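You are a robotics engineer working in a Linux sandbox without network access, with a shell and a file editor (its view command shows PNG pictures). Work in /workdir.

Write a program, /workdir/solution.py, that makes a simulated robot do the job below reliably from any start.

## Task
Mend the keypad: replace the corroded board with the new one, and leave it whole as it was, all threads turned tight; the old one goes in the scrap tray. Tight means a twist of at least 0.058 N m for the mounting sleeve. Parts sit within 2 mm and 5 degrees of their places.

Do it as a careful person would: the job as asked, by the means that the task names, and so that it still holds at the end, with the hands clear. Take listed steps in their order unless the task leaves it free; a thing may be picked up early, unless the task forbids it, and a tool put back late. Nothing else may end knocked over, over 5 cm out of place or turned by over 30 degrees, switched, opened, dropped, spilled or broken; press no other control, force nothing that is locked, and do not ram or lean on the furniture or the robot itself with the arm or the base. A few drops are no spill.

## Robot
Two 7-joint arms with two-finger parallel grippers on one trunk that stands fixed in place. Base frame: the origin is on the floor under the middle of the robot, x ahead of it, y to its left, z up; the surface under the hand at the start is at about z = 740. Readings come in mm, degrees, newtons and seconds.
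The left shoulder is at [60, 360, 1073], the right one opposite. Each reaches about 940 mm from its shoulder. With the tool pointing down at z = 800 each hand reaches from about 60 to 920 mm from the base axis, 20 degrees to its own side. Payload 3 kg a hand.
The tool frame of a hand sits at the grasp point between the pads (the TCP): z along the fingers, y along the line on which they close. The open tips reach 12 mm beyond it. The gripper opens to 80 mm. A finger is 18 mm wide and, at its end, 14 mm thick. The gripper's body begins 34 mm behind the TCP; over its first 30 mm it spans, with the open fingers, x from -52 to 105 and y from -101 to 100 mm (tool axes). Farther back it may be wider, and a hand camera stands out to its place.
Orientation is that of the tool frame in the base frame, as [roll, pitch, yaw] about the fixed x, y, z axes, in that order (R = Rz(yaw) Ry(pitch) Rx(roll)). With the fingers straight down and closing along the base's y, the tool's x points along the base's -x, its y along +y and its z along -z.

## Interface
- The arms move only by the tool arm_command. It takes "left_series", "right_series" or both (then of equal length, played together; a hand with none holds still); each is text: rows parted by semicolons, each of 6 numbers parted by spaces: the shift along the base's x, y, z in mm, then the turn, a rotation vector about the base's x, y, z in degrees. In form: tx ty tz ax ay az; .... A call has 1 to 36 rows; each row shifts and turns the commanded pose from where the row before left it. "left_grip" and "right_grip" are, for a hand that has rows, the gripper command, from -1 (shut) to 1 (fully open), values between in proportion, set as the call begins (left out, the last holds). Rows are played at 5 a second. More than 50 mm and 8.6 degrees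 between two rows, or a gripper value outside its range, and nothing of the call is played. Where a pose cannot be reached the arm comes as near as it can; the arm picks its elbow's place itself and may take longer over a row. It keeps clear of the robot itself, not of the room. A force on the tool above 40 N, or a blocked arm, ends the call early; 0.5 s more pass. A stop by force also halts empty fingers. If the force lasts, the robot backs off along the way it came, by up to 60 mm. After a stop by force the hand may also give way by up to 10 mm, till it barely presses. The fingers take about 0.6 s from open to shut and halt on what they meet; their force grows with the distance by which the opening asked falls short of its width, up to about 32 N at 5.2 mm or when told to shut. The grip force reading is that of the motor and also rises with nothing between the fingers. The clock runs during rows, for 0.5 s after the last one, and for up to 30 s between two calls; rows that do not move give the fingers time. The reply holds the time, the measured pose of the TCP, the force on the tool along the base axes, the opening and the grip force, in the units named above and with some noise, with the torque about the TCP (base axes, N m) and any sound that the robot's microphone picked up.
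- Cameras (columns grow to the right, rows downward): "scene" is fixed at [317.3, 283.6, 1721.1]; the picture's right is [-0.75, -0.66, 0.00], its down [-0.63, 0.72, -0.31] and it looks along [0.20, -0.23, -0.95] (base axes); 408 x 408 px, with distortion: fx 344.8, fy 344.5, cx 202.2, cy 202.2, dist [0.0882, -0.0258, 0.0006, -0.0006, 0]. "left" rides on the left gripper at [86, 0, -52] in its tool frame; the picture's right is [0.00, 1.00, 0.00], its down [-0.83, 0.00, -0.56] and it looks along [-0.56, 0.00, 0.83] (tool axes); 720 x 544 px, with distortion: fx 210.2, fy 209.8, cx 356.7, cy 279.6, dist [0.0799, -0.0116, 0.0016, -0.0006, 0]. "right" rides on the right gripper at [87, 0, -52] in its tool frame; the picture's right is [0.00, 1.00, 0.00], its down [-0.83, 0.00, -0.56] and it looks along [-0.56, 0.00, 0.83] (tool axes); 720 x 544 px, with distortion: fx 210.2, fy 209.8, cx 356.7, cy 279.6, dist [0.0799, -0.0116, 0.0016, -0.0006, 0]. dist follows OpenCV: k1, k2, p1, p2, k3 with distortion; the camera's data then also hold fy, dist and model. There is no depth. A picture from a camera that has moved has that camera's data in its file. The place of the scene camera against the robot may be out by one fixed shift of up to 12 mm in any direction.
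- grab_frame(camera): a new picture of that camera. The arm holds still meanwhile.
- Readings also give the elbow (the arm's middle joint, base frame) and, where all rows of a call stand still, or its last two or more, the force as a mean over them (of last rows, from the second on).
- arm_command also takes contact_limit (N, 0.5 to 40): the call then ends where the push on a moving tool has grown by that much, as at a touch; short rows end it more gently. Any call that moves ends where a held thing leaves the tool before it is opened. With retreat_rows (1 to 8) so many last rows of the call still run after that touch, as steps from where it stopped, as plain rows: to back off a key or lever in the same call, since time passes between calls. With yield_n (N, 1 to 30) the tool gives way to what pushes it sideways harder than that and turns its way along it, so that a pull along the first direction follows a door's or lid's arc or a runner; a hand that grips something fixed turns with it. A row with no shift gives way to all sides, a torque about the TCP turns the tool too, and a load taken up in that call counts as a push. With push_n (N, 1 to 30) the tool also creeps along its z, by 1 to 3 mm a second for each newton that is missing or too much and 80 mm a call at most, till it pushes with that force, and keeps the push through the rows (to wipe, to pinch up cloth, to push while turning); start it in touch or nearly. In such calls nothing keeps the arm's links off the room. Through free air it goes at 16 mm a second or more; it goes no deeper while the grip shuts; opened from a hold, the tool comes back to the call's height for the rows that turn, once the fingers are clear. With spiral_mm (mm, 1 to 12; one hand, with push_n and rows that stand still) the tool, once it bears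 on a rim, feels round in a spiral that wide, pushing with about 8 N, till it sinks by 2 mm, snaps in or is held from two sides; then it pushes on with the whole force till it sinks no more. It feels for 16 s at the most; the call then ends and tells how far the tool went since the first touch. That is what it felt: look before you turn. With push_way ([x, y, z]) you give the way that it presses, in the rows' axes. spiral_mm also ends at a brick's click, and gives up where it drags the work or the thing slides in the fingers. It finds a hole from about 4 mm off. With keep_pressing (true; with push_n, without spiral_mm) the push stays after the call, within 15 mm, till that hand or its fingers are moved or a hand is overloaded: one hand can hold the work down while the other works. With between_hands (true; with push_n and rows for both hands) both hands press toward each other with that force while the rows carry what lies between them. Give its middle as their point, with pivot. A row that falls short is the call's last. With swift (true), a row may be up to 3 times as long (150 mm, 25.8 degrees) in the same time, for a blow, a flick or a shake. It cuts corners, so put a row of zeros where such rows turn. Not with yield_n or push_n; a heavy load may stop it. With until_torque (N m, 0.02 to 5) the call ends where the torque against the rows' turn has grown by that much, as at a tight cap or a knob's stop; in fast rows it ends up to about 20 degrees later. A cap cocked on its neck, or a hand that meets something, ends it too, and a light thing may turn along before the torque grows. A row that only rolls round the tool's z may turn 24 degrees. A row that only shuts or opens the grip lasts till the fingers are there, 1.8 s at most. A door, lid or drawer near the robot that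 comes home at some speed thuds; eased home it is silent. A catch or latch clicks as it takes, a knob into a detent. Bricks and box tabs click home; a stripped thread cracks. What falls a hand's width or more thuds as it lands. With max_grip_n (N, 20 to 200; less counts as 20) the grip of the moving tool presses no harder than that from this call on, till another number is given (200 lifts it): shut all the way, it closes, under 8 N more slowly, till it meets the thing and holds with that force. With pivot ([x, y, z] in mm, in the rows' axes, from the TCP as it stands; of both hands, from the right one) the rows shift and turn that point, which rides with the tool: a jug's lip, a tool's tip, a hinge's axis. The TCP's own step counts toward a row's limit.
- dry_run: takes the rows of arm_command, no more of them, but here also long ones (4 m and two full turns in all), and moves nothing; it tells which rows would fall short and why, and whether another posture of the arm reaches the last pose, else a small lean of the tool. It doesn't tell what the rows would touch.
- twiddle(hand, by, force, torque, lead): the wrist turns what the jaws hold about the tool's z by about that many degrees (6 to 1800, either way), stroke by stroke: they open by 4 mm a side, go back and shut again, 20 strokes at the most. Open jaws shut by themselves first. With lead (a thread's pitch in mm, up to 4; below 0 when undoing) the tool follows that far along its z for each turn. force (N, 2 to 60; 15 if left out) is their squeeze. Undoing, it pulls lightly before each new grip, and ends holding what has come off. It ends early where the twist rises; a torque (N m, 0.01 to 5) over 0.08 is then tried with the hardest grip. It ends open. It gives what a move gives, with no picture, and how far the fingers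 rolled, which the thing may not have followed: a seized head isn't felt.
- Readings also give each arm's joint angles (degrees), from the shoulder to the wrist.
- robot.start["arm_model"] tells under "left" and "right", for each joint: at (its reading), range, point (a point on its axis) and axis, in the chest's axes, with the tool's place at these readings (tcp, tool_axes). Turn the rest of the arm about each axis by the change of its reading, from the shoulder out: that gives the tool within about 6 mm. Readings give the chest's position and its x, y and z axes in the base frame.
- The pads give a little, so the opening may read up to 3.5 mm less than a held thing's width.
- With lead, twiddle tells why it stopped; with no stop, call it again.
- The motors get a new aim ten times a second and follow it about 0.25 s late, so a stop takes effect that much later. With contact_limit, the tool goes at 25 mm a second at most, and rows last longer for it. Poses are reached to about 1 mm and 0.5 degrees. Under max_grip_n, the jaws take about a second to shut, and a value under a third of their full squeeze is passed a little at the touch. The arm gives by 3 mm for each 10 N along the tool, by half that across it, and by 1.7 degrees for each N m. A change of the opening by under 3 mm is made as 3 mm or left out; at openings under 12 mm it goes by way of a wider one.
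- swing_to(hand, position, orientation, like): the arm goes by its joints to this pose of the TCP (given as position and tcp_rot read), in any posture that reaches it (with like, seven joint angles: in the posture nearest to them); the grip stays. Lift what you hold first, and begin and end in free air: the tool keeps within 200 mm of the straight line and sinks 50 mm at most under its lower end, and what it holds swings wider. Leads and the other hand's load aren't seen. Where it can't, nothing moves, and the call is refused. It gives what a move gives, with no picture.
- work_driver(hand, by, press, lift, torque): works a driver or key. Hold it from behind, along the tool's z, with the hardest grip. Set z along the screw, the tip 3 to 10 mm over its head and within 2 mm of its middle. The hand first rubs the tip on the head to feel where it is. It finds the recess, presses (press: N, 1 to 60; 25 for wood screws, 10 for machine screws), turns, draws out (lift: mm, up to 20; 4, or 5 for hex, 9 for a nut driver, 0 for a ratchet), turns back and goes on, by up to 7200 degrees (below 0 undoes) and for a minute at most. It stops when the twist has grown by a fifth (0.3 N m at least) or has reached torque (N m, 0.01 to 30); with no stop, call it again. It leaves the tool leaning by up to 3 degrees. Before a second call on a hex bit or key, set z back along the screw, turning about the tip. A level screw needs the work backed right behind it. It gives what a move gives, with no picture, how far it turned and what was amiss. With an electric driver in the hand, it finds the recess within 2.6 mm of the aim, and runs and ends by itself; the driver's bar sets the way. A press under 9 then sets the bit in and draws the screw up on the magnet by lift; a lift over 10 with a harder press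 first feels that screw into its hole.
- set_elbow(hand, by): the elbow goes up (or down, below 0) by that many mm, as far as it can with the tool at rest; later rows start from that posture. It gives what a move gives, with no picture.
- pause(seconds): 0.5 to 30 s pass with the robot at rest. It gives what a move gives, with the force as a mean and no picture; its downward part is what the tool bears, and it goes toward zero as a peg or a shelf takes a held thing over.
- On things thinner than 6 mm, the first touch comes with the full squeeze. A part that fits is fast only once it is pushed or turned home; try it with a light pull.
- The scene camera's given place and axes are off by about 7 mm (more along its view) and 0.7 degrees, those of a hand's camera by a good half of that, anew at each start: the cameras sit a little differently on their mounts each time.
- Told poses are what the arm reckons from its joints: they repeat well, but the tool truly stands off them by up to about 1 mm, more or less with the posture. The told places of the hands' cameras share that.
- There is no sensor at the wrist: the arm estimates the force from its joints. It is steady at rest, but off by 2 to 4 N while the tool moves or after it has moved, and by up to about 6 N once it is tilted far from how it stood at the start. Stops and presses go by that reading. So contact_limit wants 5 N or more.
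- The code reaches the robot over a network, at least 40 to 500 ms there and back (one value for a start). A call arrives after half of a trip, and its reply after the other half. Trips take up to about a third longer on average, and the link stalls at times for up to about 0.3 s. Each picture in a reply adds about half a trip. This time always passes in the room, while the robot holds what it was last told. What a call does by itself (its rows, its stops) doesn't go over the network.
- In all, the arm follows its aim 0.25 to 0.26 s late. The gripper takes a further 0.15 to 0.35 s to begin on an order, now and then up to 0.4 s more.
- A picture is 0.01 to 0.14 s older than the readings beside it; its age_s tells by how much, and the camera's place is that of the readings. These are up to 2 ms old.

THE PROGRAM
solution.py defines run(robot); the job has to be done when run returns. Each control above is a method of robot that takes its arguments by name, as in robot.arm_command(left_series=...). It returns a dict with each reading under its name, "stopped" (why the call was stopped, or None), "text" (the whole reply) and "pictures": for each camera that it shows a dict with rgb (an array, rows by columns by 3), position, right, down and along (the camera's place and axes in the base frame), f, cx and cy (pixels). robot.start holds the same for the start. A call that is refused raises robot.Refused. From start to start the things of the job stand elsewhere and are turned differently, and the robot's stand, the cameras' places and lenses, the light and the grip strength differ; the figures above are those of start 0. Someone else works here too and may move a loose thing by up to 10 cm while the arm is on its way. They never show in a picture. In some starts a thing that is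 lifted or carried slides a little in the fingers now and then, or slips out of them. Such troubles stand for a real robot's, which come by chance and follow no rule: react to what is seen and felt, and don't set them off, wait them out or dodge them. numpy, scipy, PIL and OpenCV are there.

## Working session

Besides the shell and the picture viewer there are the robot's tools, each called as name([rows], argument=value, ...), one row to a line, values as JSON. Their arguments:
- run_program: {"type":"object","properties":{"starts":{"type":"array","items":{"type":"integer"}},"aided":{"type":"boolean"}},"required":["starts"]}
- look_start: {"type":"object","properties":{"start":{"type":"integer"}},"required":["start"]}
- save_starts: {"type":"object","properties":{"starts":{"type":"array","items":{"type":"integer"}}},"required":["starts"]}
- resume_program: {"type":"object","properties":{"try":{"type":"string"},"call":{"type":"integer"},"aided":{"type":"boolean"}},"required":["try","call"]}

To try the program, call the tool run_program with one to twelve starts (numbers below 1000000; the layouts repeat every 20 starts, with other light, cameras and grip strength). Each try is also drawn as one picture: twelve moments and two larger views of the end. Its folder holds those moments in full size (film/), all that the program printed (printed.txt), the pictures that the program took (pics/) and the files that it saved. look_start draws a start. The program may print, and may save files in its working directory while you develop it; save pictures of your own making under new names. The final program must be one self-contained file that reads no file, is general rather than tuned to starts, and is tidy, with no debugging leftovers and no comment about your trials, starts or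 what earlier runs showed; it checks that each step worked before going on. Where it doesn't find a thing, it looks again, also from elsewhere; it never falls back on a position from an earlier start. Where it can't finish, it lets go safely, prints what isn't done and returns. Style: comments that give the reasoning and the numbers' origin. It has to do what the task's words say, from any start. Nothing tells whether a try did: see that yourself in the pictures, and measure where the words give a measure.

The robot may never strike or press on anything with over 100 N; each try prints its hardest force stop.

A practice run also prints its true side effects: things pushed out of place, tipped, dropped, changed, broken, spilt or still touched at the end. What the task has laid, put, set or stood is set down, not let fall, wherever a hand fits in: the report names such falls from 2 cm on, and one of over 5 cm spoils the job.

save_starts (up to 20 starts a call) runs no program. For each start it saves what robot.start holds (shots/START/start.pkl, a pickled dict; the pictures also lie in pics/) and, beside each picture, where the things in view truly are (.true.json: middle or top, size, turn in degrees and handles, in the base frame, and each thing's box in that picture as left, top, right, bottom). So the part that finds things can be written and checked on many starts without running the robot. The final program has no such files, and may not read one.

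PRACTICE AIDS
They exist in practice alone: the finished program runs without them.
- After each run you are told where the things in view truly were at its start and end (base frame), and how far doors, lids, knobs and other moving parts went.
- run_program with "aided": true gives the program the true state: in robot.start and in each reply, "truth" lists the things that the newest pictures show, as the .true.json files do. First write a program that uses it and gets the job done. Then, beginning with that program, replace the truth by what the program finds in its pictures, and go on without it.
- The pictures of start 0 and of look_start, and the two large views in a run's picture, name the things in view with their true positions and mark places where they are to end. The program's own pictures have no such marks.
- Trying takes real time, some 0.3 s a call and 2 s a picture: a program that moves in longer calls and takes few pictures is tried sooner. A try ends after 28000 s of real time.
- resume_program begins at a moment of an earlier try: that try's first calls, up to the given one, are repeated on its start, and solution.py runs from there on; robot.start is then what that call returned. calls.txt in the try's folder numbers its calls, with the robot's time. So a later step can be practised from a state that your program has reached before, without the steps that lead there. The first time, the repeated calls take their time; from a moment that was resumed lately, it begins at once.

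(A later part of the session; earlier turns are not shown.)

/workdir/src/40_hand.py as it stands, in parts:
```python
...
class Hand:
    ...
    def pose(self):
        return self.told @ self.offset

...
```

run_program(starts=[0,1,2,3,5,12], aided=true)

```text
start 0: the program ran to its end; ended at 661 s after 446 calls; force stops 0; side effects: keypad housing was pushed out of place; picture: runs/012_start0/film.png
truly, at the start (base frame, mm): new board middle [510.0, -223.0, 753.0], turned -160.0 degrees; panel back plate middle [645.0, 100.0, 776.0], turned -90.0 degrees; mounting sleeve middle [645.0, 212.0, 784.0], turned -90.0 degrees; mounting sleeve middle [645.0, -32.0, 784.0], turned -90.0 degrees; scrap tray top [635.0, 390.0, 743.0], turned -90.0 degrees; spares rest middle [530.0, -155.0, 746.0], turned -60.0 degrees; keypad leaflet middle [857.0, 2.0, 873.0], turned -93.0 degrees; scrap tray middle [635.0, 390.0, 754.0], turned -90.0 degrees; returned keypad panel middle [645.0, 100.0, 766.0], turned -90.0 degrees
truly, at the end (base frame, mm): new board middle [546.0, 133.0, 759.0], turned -90.0 degrees; panel back plate middle [465.0, 248.0, 748.0], turned -90.0 degrees; board retainer middle [546.0, 133.0, 760.0], turned -90.0 degrees; mounting sleeve middle [535.0, 259.0, 747.0], turned -119.0 degrees; mounting sleeve middle [537.0, 38.0, 747.0], turned 63.0 degrees; corroded board middle [624.0, 416.0, 750.0], turned -105.0 degrees; scrap tray top [624.0, 417.0, 743.0], turned -105.0 degrees; returned keypad panel middle [546.0, 202.0, 769.0], turned -90.0 degrees; scrap tray middle [624.0, 417.0, 754.0], turned -105.0 degrees; spares rest middle [530.0, -155.0, 746.0], turned -60.0 degrees; keypad leaflet middle [857.0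, 2.0, 873.0], turned -93.0 degrees
right sleeve: it has shifted in the fingers
left sleeve: it has shifted in the fingers
retainer: it does not click home
retainer: it does not click home
retainer: it does not click home
retainer: it does not click home
retainer: it does not click home
retainer: it does not click home
^^^^^^^^
  File "solution.py", line 1017, in attempt
    raise Trouble(f"the {part.name} keeps going wrong")
<run_path>.Trouble: the retainer keeps going wrong

start 1: the program ran to its end; ended at 697 s after 445 calls; force stops 0; side effects: none; picture: runs/012_start1/film.png
truly, at the start (base frame, mm): new board middle [503.0, -295.0, 754.0], turned -42.0 degrees; panel back plate middle [595.0, 50.0, 776.0], turned -90.0 degrees; mounting sleeve middle [595.0, 162.0, 784.0], turned -90.0 degrees; mounting sleeve middle [595.0, -82.0, 784.0], turned -90.0 degrees; scrap tray top [585.0, 340.0, 743.0], turned -90.0 degrees; spares rest middle [487.0, -232.0, 746.0], turned -78.0 degrees; scrap tray middle [585.0, 340.0, 754.0], turned -90.0 degrees; returned keypad panel middle [595.0, 50.0, 766.0], turned -90.0 degrees; keypad leaflet middle [861.0, 161.0, 873.0], turned -103.0 degrees
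truly, at the end (base frame, mm): new board middle [594.0, -20.0, 761.0], turned -90.0 degrees; panel back plate middle [414.0, 198.0, 748.0], turned -90.0 degrees; board retainer middle [491.0, 83.0, 745.0], turned -90.0 degrees; mounting sleeve middle [484.0, 209.0, 747.0], turned -120.0 degrees; mounting sleeve middle [485.0, -11.0, 747.0], turned 139.0 degrees; corroded board middle [574.0, 365.0, 750.0], turned -109.0 degrees; scrap tray top [571.0, 366.0, 743.0], turned -106.0 degrees; scrap tray middle [571.0, 366.0, 754.0], turned -106.0 degrees; returned keypad panel middle [594.0, 50.0, 766.0], turned -90.0 degrees; spares rest middle [487.0, -232.0, 746.0], turned -78.0 degrees; keypad leaflet middle [861.0, 161.0, 873.0], turned -103.0 degrees
left sleeve: it has shifted in the fingers
retainer: it does not come off
housing not seen
retainer: it does not click home
retainer: it does not click home
retainer: it does not click home
retainer: it does not click home
retainer: it does not click home
retainer: it does not click home
^^^^^^^^
  File "solution.py", line 1017, in attempt
    raise Trouble(f"the {part.name} keeps going wrong")
<run_path>.Trouble: the retainer keeps going wrong

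start 2: the program ran to its end; ended at 569 s after 414 calls; force stops 0; side effects: none; picture: runs/012_start2/film.png
truly, at the start (base frame, mm): new board middle [611.0, -145.0, 759.0], turned -61.0 degrees; panel back plate middle [545.0, 150.0, 776.0], turned -90.0 degrees; mounting sleeve middle [545.0, 262.0, 784.0], turned -90.0 degrees; mounting sleeve middle [545.0, 18.0, 784.0], turned -90.0 degrees; scrap tray top [535.0, 440.0, 743.0], turned -90.0 degrees; spares rest middle [585.0, -122.0, 746.0], turned -95.0 degrees; scrap tray middle [535.0, 440.0, 754.0], turned -90.0 degrees; returned keypad panel middle [545.0, 150.0, 766.0], turned -90.0 degrees; keypad leaflet middle [730.0, 213.0, 873.0], turned -95.0 degrees
truly, at the end (base frame, mm): new board middle [545.0, 80.0, 761.0], turned -90.0 degrees; panel back plate middle [364.0, 300.0, 748.0], turned -90.0 degrees; board retainer middle [446.0, 181.0, 745.0], turned -89.0 degrees; mounting sleeve middle [453.0, 300.0, 755.0], turned -90.0 degrees; mounting sleeve middle [454.0, 80.0, 755.0], turned 148.0 degrees; corroded board middle [536.0, 440.0, 750.0], turned -90.0 degrees; scrap tray top [535.0, 440.0, 743.0], turned -90.0 degrees; scrap tray middle [535.0, 440.0, 754.0], turned -90.0 degrees; returned keypad panel middle [545.0, 150.0, 766.0], turned -90.0 degrees; keypad leaflet middle [730.0, 213.0, 873.0], turned -95.0 degrees; spares rest middle [585.0, -122.0, 746.0], turned -95.0 degrees
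right sleeve: it does not lie where it should
retainer: it does not click home
retainer: it does not click home
retainer: it does not click home
retainer: it does not click home
retainer: it does not click home
retainer: it does not click home
^^^^^^^^
  File "solution.py", line 1017, in attempt
    raise Trouble(f"the {part.name} keeps going wrong")
<run_path>.Trouble: the retainer keeps going wrong

start 3: the program ran to its end; ended at 836 s after 509 calls; force stops 0; side effects: none; picture: runs/012_start3/film.png
truly, at the start (base frame, mm): new board middle [486.0, -88.0, 746.0], turned 156.0 degrees; panel back plate middle [645.0, 100.0, 776.0], turned -90.0 degrees; mounting sleeve middle [645.0, 212.0, 784.0], turned -90.0 degrees; mounting sleeve middle [645.0, -32.0, 784.0], turned -90.0 degrees; scrap tray top [635.0, 390.0, 743.0], turned -90.0 degrees; spares rest middle [615.0, -165.0, 746.0], turned -90.0 degrees; returned keypad panel middle [645.0, 100.0, 766.0], turned -90.0 degrees; scrap tray middle [635.0, 390.0, 754.0], turned -90.0 degrees
truly, at the end (base frame, mm): new board middle [645.0, 30.0, 761.0], turned -90.0 degrees; panel back plate middle [465.0, 248.0, 748.0], turned -90.0 degrees; board retainer middle [545.0, 132.0, 745.0], turned -89.0 degrees; mounting sleeve middle [554.0, 248.0, 755.0], turned -150.0 degrees; mounting sleeve middle [554.0, 29.0, 755.0], turned 150.0 degrees; corroded board middle [636.0, 390.0, 750.0], turned -90.0 degrees; scrap tray top [635.0, 390.0, 743.0], turned -90.0 degrees; scrap tray middle [635.0, 390.0, 754.0], turned -90.0 degrees; returned keypad panel middle [644.0, 100.0, 766.0], turned -90.0 degrees; spares rest middle [615.0, -165.0, 746.0], turned -90.0 degrees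; keypad leaflet middle [905.0, 93.0, 873.0], turned -74.0 degrees
right sleeve: it has shifted in the fingers
left sleeve: it has shifted in the fingers
retainer: it does not come off
retainer: it does not come off
retainer: it does not come off
housing not seen
retainer: it does not click home
retainer: it does not click home
retainer: it does not click home
retainer: it does not click home
retainer: it does not click home
retainer: it does not click home
^^^^^^^^
  File "solution.py", line 1017, in attempt
    raise Trouble(f"the {part.name} keeps going wrong")
<run_path>.Trouble: the retainer keeps going wrong

start 5: the program ran to its end; ended at 615 s after 450 calls; force stops 0; side effects: none; picture: runs/012_start5/film.png
truly, at the start (base frame, mm): new board middle [641.0, -261.0, 754.0], turned -149.0 degrees; panel back plate middle [645.0, 0.0, 776.0], turned -90.0 degrees; mounting sleeve middle [645.0, 112.0, 784.0], turned -90.0 degrees; mounting sleeve middle [645.0, -132.0, 784.0], turned -90.0 degrees; scrap tray top [635.0, 290.0, 743.0], turned -90.0 degrees; spares rest middle [655.0, -307.0, 746.0], turned -59.0 degrees; scrap tray middle [635.0, 290.0, 754.0], turned -90.0 degrees; returned keypad panel middle [645.0, 0.0, 766.0], turned -90.0 degrees; keypad leaflet middle [858.0, 129.0, 873.0], turned -76.0 degrees
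truly, at the end (base frame, mm): new board middle [645.0, -70.0, 761.0], turned -90.0 degrees; panel back plate middle [465.0, 150.0, 748.0], turned -90.0 degrees; board retainer middle [545.0, 34.0, 745.0], turned -90.0 degrees; mounting sleeve middle [553.0, 150.0, 755.0], turned -150.0 degrees; mounting sleeve middle [554.0, -70.0, 755.0], turned 150.0 degrees; corroded board middle [634.0, 290.0, 750.0], turned -91.0 degrees; scrap tray top [635.0, 290.0, 743.0], turned -90.0 degrees; scrap tray middle [635.0, 290.0, 754.0], turned -90.0 degrees; returned keypad panel middle [644.0, 0.0, 766.0], turned -90.0 degrees; keypad leaflet middle [858.0, 129.0, 873.0], turned -76.0 degrees; spares rest middle [655.0, -307.0, 746.0], turned -59.0 degrees
right sleeve: it has shifted in the fingers
left sleeve: it finds nothing to stand on
retainer: the fingers met something
retainer: it does not click home
retainer: it does not click home
retainer: it does not click home
retainer: it does not click home
retainer: it does not click home
retainer: it does not click home
^^^^^^^^
  File "solution.py", line 1017, in attempt
    raise Trouble(f"the {part.name} keeps going wrong")
<run_path>.Trouble: the retainer keeps going wrong

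start 12: the program ran to its end; ended at 592 s after 398 calls; force stops 1, the hardest at 40 N; side effects: keypad housing was pushed out of place; picture: runs/012_start12/film.png
truly, at the start (base frame, mm): new board middle [660.0, -212.0, 746.0], turned -78.0 degrees; panel back plate middle [545.0, -100.0, 776.0], turned -90.0 degrees; mounting sleeve middle [545.0, 12.0, 784.0], turned -90.0 degrees; mounting sleeve middle [545.0, -232.0, 784.0], turned -90.0 degrees; scrap tray top [535.0, 190.0, 743.0], turned -90.0 degrees; scrap tray middle [535.0, 190.0, 754.0], turned -90.0 degrees; spares rest middle [515.0, -365.0, 746.0], turned -90.0 degrees; returned keypad panel middle [545.0, -100.0, 766.0], turned -90.0 degrees; keypad leaflet middle [827.0, -11.0, 873.0], turned -84.0 degrees
truly, at the end (base frame, mm): new board middle [448.0, -65.0, 759.0], turned -91.0 degrees; panel back plate middle [366.0, 49.0, 748.0], turned -91.0 degrees; board retainer middle [448.0, -65.0, 760.0], turned -91.0 degrees; mounting sleeve middle [440.0, 64.0, 747.0], turned -136.0 degrees; mounting sleeve middle [438.0, -161.0, 747.0], turned 141.0 degrees; corroded board middle [524.0, 219.0, 750.0], turned -106.0 degrees; scrap tray top [523.0, 220.0, 743.0], turned -106.0 degrees; returned keypad panel middle [449.0, 4.0, 769.0], turned -91.0 degrees; scrap tray middle [523.0, 220.0, 754.0], turned -106.0 degrees; spares rest middle [515.0, -365.0, 746.0], turned -90.0 degrees; keypad leaflet middle [827.0, -11.0, 873.0], turned -84.0 degrees
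retainer: it does not click home
retainer: it does not click home
retainer: it does not click home
retainer: it does not click home
retainer: it does not click home
retainer: it has shifted in the fingers
^^^^^^^^
  File "solution.py", line 1017, in attempt
    raise Trouble(f"the {part.name} keeps going wrong")
<run_path>.Trouble: the retainer keeps going wrong
```

```bash
cd /workdir && cat > sec.sh <<'E'
#!/bin/sh
# sec.sh run 'from' 'to' : shortened log section
sed -n "/===== $2/,/===== ${3:-zzzz}/p" /workdir/runs/$1/log.txt | sed -E 's/<(go|g|action|attempt)//g; s/; the commanded pose.*//; s/changed by as much as was asked/touch/; s/stopped in row/stop/; s/ \((left|right) hand\)//; s/, /,/g; s/(left|right)_grip/grip/' | cut -c1-${W:-230}
E
chmod +x sec.sh; ./sec.sh 012_start2 'put back the retainer' | head -48
```

```text
===== put back the retainer 240
241 t346 move<travel<approach<fetch r r1  [545.2,80.4,828.4] y-0.1 w 29.0 g 0.0 F [-1.3,2.1,0.7] M [-0.15,-0.16,0.03] 
242 t350 move<travel<approach<fetch r r14 {'grip': -0.28} [443.9,206.6,784.7] y90.5 w 29.0 g 0.0 F [-1.8,1.6,0.5] M [-0.1,-0.1,0.03] 
243 look 49 approach<fetch r
   ## recognise retainer exp [446.86 183.76 741.36] y0.37 t[-0.  0.] got [446.72 183.89 740.53] y0.40 t[-0. -0.] q0.93 T([446.0,183.0,745.0],0.0,0)
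244 t351 moverip<fetch r r1  [444.5,206.3,768.7] y90.5 w 29.0 g 0.1 F [-2.5,1.2,0.9] M [-0.21,-0.48,0.0] 
245 t352 move<feelrip<fetch r r5 {'contact_limit': 7} [444.2,206.5,756.0] y90.5 w 29.0 g 0.0 F [-2.0,0.8,1.4] M [-0.31,-0.18,-0.04] 
246 t353 shutrip<fetch r r1 {'max_grip_n': 200,'grip': -1.0} [444.4,206.5,756.2] y90.4 w 21.1 g 41.3 F [-0.9,1.6,2.8] M [-0.33,-0.06,0.13] 
247 t355 move<feel<fetch r r6 {'contact_limit': 15} [444.1,206.1,773.6] y90.5 w 21.1 g 40.7 F [-1.3,1.0,-0.9] M [-0.3,-0.19,0.01] 
248 t356 move<fetch r r2  [444.0,206.4,800.6] y90.5 w 21.1 g 40.7 F [-2.1,1.4,0.7] M [-0.34,-0.22,-0.11] 
249 look 50 check_hold<_check_hold<fetch r
   ## hold retainer was [-24.22  -2.   -15.68] y-90.00 t[0. 0.] now [-23.6   -1.67 -14.69] y-90.30 t[ 0.5 -0.4] true-est [-1.5  0.6 -1. ] yaw -0 tilt 0
250 t360 move<carry<insert r r15  [544.4,102.6,794.4] y90.5 w 21.1 g 40.9 F [0.0,0.4,1.2] M [-0.01,0.09,0.08] 
251 look 51 check_hold<_check_hold<insert r
   ## hold retainer was [-23.6   -1.67 -14.69] y-90.30 t[ 0.5 -0.4] now [-23.75  -1.83 -14.66] y-90.25 t[ 0.1 -0.2] true-est [-1.6  0.2 -0.7] yaw -0 tilt 0
   ## track_panel True [546.19 150.7  741.05] y0.04 t[0. 0.] q1.00
252 t361 move<settle<insert r r1  [543.8,102.5,785.5] y90.5 w 21.1 g 41.4 F [-1.5,1.5,1.3] M [-0.32,-0.14,-0.03] 
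253 t363 move<feel<insert r r6 {'contact_limit': 6.0} [543.4,102.9,774.1] y90.5 w 21.1 g 40.7 F [-1.2,0.4,1.3] M [-0.07,-0.13,-0.12] ["stop 6: touch
254 t364 move<clip r r1  [543.5,103.0,774.1] y90.5 w 21.1 g 41.4 F [-1.2,0.4,3.1] M [-0.07,-0.11,-0.11] 
255 t364 move<clip r r1  [543.5,103.2,774.0] y90.5 w 21.1 g 41.4 F [-1.3,0.1,5.0] M [-0.08,-0.1,-0.11] 
256 t365 move<clip r r1  [543.5,103.3,773.9] y90.4 w 21.1 g 40.5 F [-2.9,-0.9,7.5] M [-0.06,-0.04,-0.13] 
257 t366 move<clip r r1  [543.5,103.4,773.8] y90.4 w 21.1 g 41.1 F [-3.4,-1.7,9.8] M [-0.15,0.0,-0.2] 
258 t367 move<clip r r1  [543.5,103.4,773.7] y90.5 w 21.1 g 41.2 F [-3.2,0.0,9.9] M [-0.11,-0.01,-0.11] 
259 t368 move<clip r r1  [543.3,103.3,773.7] y90.5 w 21.1 g 41.1 F [-5.1,-1.2,12.0] M [-0.1,-0.02,-0.22] 
260 t368 move<clip r r1  [543.3,103.3,773.5] y90.5 w 21.1 g 41.1 F [-2.4,0.2,11.8] M [-0.13,-0.02,-0.11] 
261 t369 move<clip r r1  [543.3,103.4,773.2] y90.5 w 21.1 g 40.9 F [-3.2,-0.5,14.2] M [-0.18,-0.01,-0.14] 
262 t370 move<clip r r1  [543.3,103.4,773.2] y90.5 w 21.1 g 41.4 F [-4.2,-1.6,16.7] M [-0.15,-0.03,-0.11] 
263 t374 move<carry<put_aside r r17  [443.5,205.9,772.6] y90.5 w 21.1 g 41.0 F [0.3,0.2,1.4] M [-0.11,-0.08,-0.08] 
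264 t375 open<let_go<put_aside r r1 {'grip': -0.27} [443.7,205.8,772.7] y90.5 w 29.0 g 0.0 F [0.4,0.2,1.5] M [-0.12,-0.07,-0.08] 
265 t376 move<let_go<put_aside r r2  [443.7,205.5,800.4] y90.5 w 29.0 g 0.0 F [-1.2,0.9,-0.2] M [-0.34,-0.07,0.05] 
266 t377 move<travel<seek r r1  [443.4,205.5,828.8] y90.5 w 29.0 g 0.0 F [-0.9,0.3,1.0] M [-0.19,-0.05,0.14] 
267 t380 move<travel<seek r r12 {'grip': 1.0} [393.3,208.0,910.6] y-0.5 w 79.9 g 0.1 F [-0.6,2.3,-0.5] M [-0.25,-0.17,-0.03] 
268 look 52 seek<put_aside r
   ## seek retainer [447.95 181.41 740.68] y0.98 t[-0.7 -0.2] T([447.0,181.0,745.0],1.0,0)
269 t384 move<travel<approach<fetch r r14 {'grip': -0.28} [444.1,203.6,783.9] y91.0 w 29.0 g 0.0 F [-2.0,-0.7,0.4] M [0.04,-0.09,0.11] 
270 look 53 approach<fetch r
   ## recognise retainer exp [447.95 181.41 740.68] y0.98 t[-0.7 -0.2] got [447.57 182.57 740.7 ] y0.68 t[-0. -0.] q0.91 T([447.0,181.0,745.0],1.0,0)
271 t385 moverip<fetch r r1  [445.1,204.9,768.8] y91.0 w 29.0 g 0.1 F [-1.2,0.2,1.0] M [-0.03,-0.24,0.01] 
272 t386 move<feelrip<fetch r r5 {'contact_limit': 7} [445.2,204.7,755.9] y91.0 w 29.0 g 0.1 F [-1.4,0.5,0.9] M [-0.3,-0.35,0.12] 
273 t388 shutrip<fetch r r1 {'max_grip_n': 200,'grip': -1.0} [445.3,204.7,756.2] y91.0 w 21.1 g 41.0 F [-1.3,0.4,0.3] M [-0.18,-0.21,0.18] 
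274 t389 move<feel<fetch r r6 {'contact_limit': 15} [444.8,204.8,773.3] y91.0 w 21.1 g 41.3 F [-2.4,1.1,0.5] M [-0.2,-0.29,-0.22] 
275 t390 move<fetch r r2  [444.8,204.4,800.8] y90.9 w 21.1 g 41.0 F [-1.3,1.2,0.8] M [-0.2,-0.12,0.08] 
276 look 54 check_hold<_check_hold<fetch r
   ## hold retainer was [-23.75  -2.   -15.49] y-90.00 t[0. 0.] now [-23.29  -1.38 -14.77] y-90.69 t[-0.4 -0.3] true-est [-1.7  0.3 -1.3] yaw -0 tilt 0
277 t394 move<carry<insert r r14  [544.2,102.7,794.2] y90.9 w 21.1 g 40.9 F [-3.5,1.4,0.4] M [-0.29,-0.47,-0.02] 
278 look 55 check_hold<_check_hold<insert r
   ## hold retainer was [-23.29  -1.38 -14.77] y-90.69 t[-0.4 -0.3] now [-22.9   -1.63 -15.01] y-90.88 t[-0.2 -0.1] true-est [-2.3  1.  -0.6] yaw -0 tilt 1
   ## track_panel True [545.57 150.37 740.76] y0.04 t[0. 0.] q0.99
```

```bash
cd /workdir && ls && wc -l src/* dev/* && cat src/10_geometry.py src/40_hand.py
```

```text
dev
dv.py
geo.py
mk.sh
mont.py
old
pics
rf.py
runs
sec.sh
shots
solution.py
src
start0
t1.py
t10.py
t11.py
t12.py
t13.py
t14.py
t15.py
t16.py
t17.py
t18.py
t19.py
t2.py
t20.py
t3.py
t4.py
t5.py
t6.py
t7.py
t8.py
t9.py
truth.py
   85 src/10_geometry.py
  312 src/20_vision.py
  103 src/30_parts.py
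  195 src/40_hand.py
  506 src/50_job.py
   56 dev/cal0.pkl
   56 dev/cal1.pkl
   24 dev/e1.py
    9 dev/e2.py
   22 dev/e3.py
   20 dev/e4.py
   24 dev/e5.py
   52 dev/lib0.py
   55 dev/lib1.py
   47 dev/log.py
    1 dev/m0r.pkl
   32 dev/mounts.pkl
   15 dev/resume.py
   49 dev/trace.py
   53 dev/x1.py
   26 dev/x2.py
   17 dev/x_common.py
 1759 total
import numpy as np
import cv2
from scipy.spatial.transform import Rotation


# ---------------------------------------------------------------- geometry
# Poses are 4 x 4 matrices, lengths are mm and angles degrees.

def pose(p=(0, 0, 0), yaw=0.0, turn=None):
    """The pose at p, turned by yaw about z or else by a rotation vector."""
    T = np.eye(4)
    vector = (0, 0, yaw) if turn is None else turn
    T[:3, :3] = Rotation.from_rotvec(vector, degrees=True).as_matrix()
    T[:3, 3] = p
    return T


inv = np.linalg.inv


def apply(T, points):
    return np.asarray(points, float) @ T[:3, :3].T + T[:3, 3]


def turn_between(A, B):
    """The rotation vector, in base axes, that takes pose A's axes to B's."""
    return Rotation.from_matrix(B[:3, :3] @ A[:3, :3].T).as_rotvec(degrees=True)


def moved(step):
    """The pose made of a shift, step[:3], and a rotation vector, step[3:]."""
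    return pose(step[:3], turn=step[3:])


def yaw_of(T):
    return float(np.degrees(np.arctan2(-T[0, 1], T[1, 1])))


def tilt_of(T):
    return float(np.degrees(np.arccos(np.clip(T[2, 2], -1, 1))))


def raised(T, by):
    return pose((0, 0, by)) @ T


def at_height(T, z):
    return raised(T, z - T[2, 3])


def levelled(T):
    return pose(T[:3, 3], yaw_of(T))


def apart(A, B):
    """The distance between two poses as seen from above."""
    return float(np.hypot(*(A[:2, 3] - B[:2, 3])))


def wrap(angle, period=360.0):
    return (angle + period / 2) % period - period / 2


def unit(v):
    v = np.asarray(v, float)
    return v / np.maximum(np.linalg.norm(v, axis=-1, keepdims=True), 1e-9)


def rect(x0, x1, y0, y1):
    """Outlines run anticlockwise, seen from above."""
    return np.array([(x0, y0), (x1, y0), (x1, y1), (x0, y1)], float)


def ring(x, y, radius, sides=16):
    a = np.arange(sides) * 2 * np.pi / sides
    return np.c_[x + radius * np.cos(a), y + radius * np.sin(a)]


def rounded(half_x, half_y, radius):
    points = []
    for k, (sx, sy) in enumerate(((1, 1), (-1, 1), (-1, -1), (1, -1))):
        a = np.radians(90 * k + np.linspace(0, 90, 5))
        points += list(np.c_[sx * (half_x - radius) + radius * np.cos(a),
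                             sy * (half_y - radius) + radius * np.sin(a)])
    return np.array(points)


# ---------------------------------------------------------------- the hands

class Trouble(Exception):
    """A step cannot be completed."""


class Mishap(Trouble):
    """One attempt went wrong; the step can be begun afresh."""


class Slip(Mishap):
    """The part is no longer in the fingers."""


UPRIGHT = np.diag([-1.0, 1, -1, 1])


class Hand:
    """One arm. Its pose is that of the point between the pads, with z up along
    the fingers and y on their line of closing; at yaw 0 the camera is on the
    robot's side."""

    def __init__(self, robot, side):
        self.robot, self.side = robot, side
        self.sign = 1 if side == "left" else -1
        self.offset = np.eye(4)     # where the pads truly are, from where they are told to be
        self.read(robot.start)
        self.aim = self.pose        # where the arm was last told to be
        self.load = None            # the width of what it carries
        self.told_mount = inv(self.pose) @ camera_pose(robot.start["pictures"][side])
        self.mount = self.told_mount

    def read(self, reply):
        self.told = pose(reply[self.side + "_position"])
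        axes = Rotation.from_euler("xyz", reply[self.side + "_tcp_rot"], degrees=True).as_matrix()
        self.told[:3, :3] = axes @ UPRIGHT[:3, :3]
        self.opening = reply[self.side + "_gripper_width"]
        self.reply = reply

    @property
    def pose(self):
        return self.told @ self.offset

    @property
    def place(self):
        return self.pose[:3, 3]

    def look(self):
        picture = self.robot.grab_frame(camera=self.side)["pictures"][self.side]
        return View(picture, camera_pose(picture) @ inv(self.told_mount) @ self.offset, self.mount, self.opening)

    def heard(self, sound):
        return any(line.startswith("heard") and sound in line for line in self.reply["text"].splitlines())

    def winding(self, T):
        """How far the wrist is from the middle of its range with the hand at T.
        The last joint goes 164 degrees either way from there."""
        heading = np.degrees(np.arctan2(T[1, 3] - 360 * self.sign, T[0, 3] - 60))
        return wrap(yaw_of(T) - heading + 45 * self.sign)

    def reaches(self, T):
        return np.hypot(T[0, 3] - 60, T[1, 3] - 360 * self.sign) < 800 and abs(self.winding(T)) < 152

    def play(self, poses, opening=None, free=False, **options):
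        """Goes through the poses, one to a row. Tells whether it was stopped."""
        told = [T @ inv(self.offset) for T in [self.aim] + poses]
        rows = [np.r_[B[:3, 3] - A[:3, 3], turn_between(A, B)] for A, B in zip(told, told[1:])]
        if opening is not None:
            options[self.side + "_grip"] = float(np.clip(opening / 40 - 1, -1, 1))
        for first in range(0, len(rows), 36):
            options[self.side + "_series"] = "; ".join(
                " ".join(f"{value:.3f}" for value in row) for row in rows[first:first + 36])
            self.read(self.robot.arm_command(**options))
            if self.reply["stopped"]:
                break
        stopped = bool(self.reply["stopped"]) or np.linalg.norm(self.place - poses[-1][:3, 3]) > 8
        self.aim = self.pose if stopped or "push_n" in options else poses[-1]
        # The robot's own aim creeps away from this one, at each opening of the jaws
        # for instance. What exceeds the arm's 0.4 mm of scatter is taken over, but
        # not while the hand may be held back by something.
        if free:
            off, turn = self.place - self.aim[:3, 3], turn_between(self.aim, self.pose)
            self.aim = self.aim.copy()
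            self.aim[:3, 3] += off - np.clip(off, -0.4, 0.4)
            self.aim[:3, :3] = pose(turn=turn - np.clip(turn, -0.3, 0.3))[:3, :3] @ self.aim[:3, :3]
        # Jaws that were told to shut close up when their load is gone.
        if self.load and self.opening < self.load - 4:
            self.load = None
            raise Slip("it slipped out of the fingers")
        return stopped

    def path(self, A, B, pace, turn=8.0):
        """Poses along a straight line, turning the way that the wrist allows."""
        swing = wrap(yaw_of(B) - yaw_of(A))
        swing += 360 * round((self.winding(B) - self.winding(A) - swing) / 360)
        lean = turn_between(pose(yaw=swing) @ A, B)
        shift = B[:3, 3] - A[:3, 3]
        count = int(max(1, np.ceil(np.linalg.norm(shift) / pace),
                        np.ceil((abs(swing) + np.linalg.norm(lean)) / turn)))
        poses = []
        for t in np.arange(1, count + 1) / count:
            T = pose(turn=t * lean) @ pose(yaw=t * swing) @ A
            T[:3, 3] = A[:3, 3] + t * shift
            poses.append(T)
        return poses

    def move(self, *stops, pace=35.0, opening=None, free=True, **options):
        """Goes by straight lines through the stops, pace mm to a row."""
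        poses = [self.aim]
        for T in stops:
            poses += self.path(poses[-1], T, pace)
        return self.play(poses[1:], opening, free, **options)

    def feel(self, shift, limit=6.0):
        """Goes on by this shift until something pushes back. The force reading
        wanders by up to 4 N, hence the limit."""
        start, way = self.aim, unit(shift)
        touched = self.move(pose(shift) @ start, pace=3.0, free=False, contact_limit=limit)
        if touched:     # the robot then keeps its aim on the line, level with the hand
            self.aim = pose(way * ((self.place - start[:3, 3]) @ way)) @ start
        return touched

    def settle(self, T):
        """Friction leaves the arm up to a millimetre off its aim. Steer that out,
        down to the 0.3 mm or so by which it stirs at any order."""
        self.move(T)
        for _ in range(3):
            off, turn = T[:3, 3] - self.place, turn_between(self.pose, T)
            if np.linalg.norm(off[:2]) < 0.45 and abs(turn[2]) < 0.25:
                break
            self.move(pose(0.7 * off) @ self.aim @ pose(yaw=0.7 * turn[2]))

    def shut(self, force=200):
        self.play([self.aim], 0, max_grip_n=force)

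    def open(self, opening):
        self.load = None
        self.play([self.aim], opening)

    def roll(self, angle, pitch=0.0, rate=20.0, **options):
        """Turns about the line through the fingers, rising by pitch for each turn."""
        count = int(np.ceil(abs(angle) / rate))
        return count > 0 and self.play([self.aim @ pose((0, 0, pitch * a / 360), a)
                                        for a in np.arange(1, count + 1) * angle / count], **options)

    def find_pads(self):
        """A first correction of the camera's place, which may be 10 mm off: the
        pads must show where they are known to be."""
        view = self.look()
        steps = np.arange(-12, 12.1, 1.5)
        _, T = best_shift(view, view.fingers, view.hand, lattice(steps, steps, steps), 2.5)
        T, share = fit([view], view.fingers, T, (0.1, 0.1, 0.1, 20, 20, 20))
        if share > 0.6:
            self.mount = inv(T) @ view.camera
        return share > 0.6

    def calibrate(self, views, shape, T):
        """From views of one level thing, taken from one place with the hand
        turned differently: the camera's place and axes, and how far the pads
        stand off the axis that the hand turns about."""
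        def terms(x):
            listed = []
            for view in views:
                seen_as = view.camera @ inv(moved(x[:6])) @ inv(view.camera)
                listed += [(view, shape, seen_as @ T @ pose(x[6:9], x[9])),
                           (view, view.fingers, seen_as @ view.hand @ pose((x[10], x[11], 0)))]
            return listed

        x = adjust(terms, [0.1] * 3 + [0.5] * 3 + [0.1] * 4 + [0.5] * 2, (8, 6, 4, 3, 2, 2, 1.5))
        matches = [Match(*term, 2) for term in terms(x)]
        if sum(m.hits() for m in matches) < 0.6 * sum(m.count for m in matches):
            return None
        change = pose((x[10], x[11], 0))
        self.offset, self.aim = self.offset @ change, self.aim @ change
        self.mount = inv(change) @ self.mount @ moved(x[:6])
        return T @ pose(x[6:9], x[9])


def search(view, part, level, yaws=None, stiffness=LEVEL, enough=0.6):
    """Every place in the view where the part lies at about this level, best first."""
    steps = np.arange(-12, 12.1, 2.0)
    shifts = lattice(steps, steps, [0])
    found = []
    for spot in Plan(view, level + part.mark[2]).spots(part.tint, part.area):
        guesses = [best_shift(view, part.shape, pose(spot, yaw) @ pose(-part.mark), shifts)
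                   for yaw in (np.arange(0, part.period, 5) if yaws is None else yaws)]
        guesses.sort(key=lambda guess: -guess[0])
        tried = []
        for _, T in guesses:
            if len(tried) < 4 and all(abs(wrap(yaw_of(T) - yaw, part.period)) > 12 for yaw in tried):
                tried.append(yaw_of(T))
                found.append(fit([view], part.shape, T, stiffness, WIDE))
    return sorted((item for item in found if item[1] >= enough), key=lambda item: -item[1])
```

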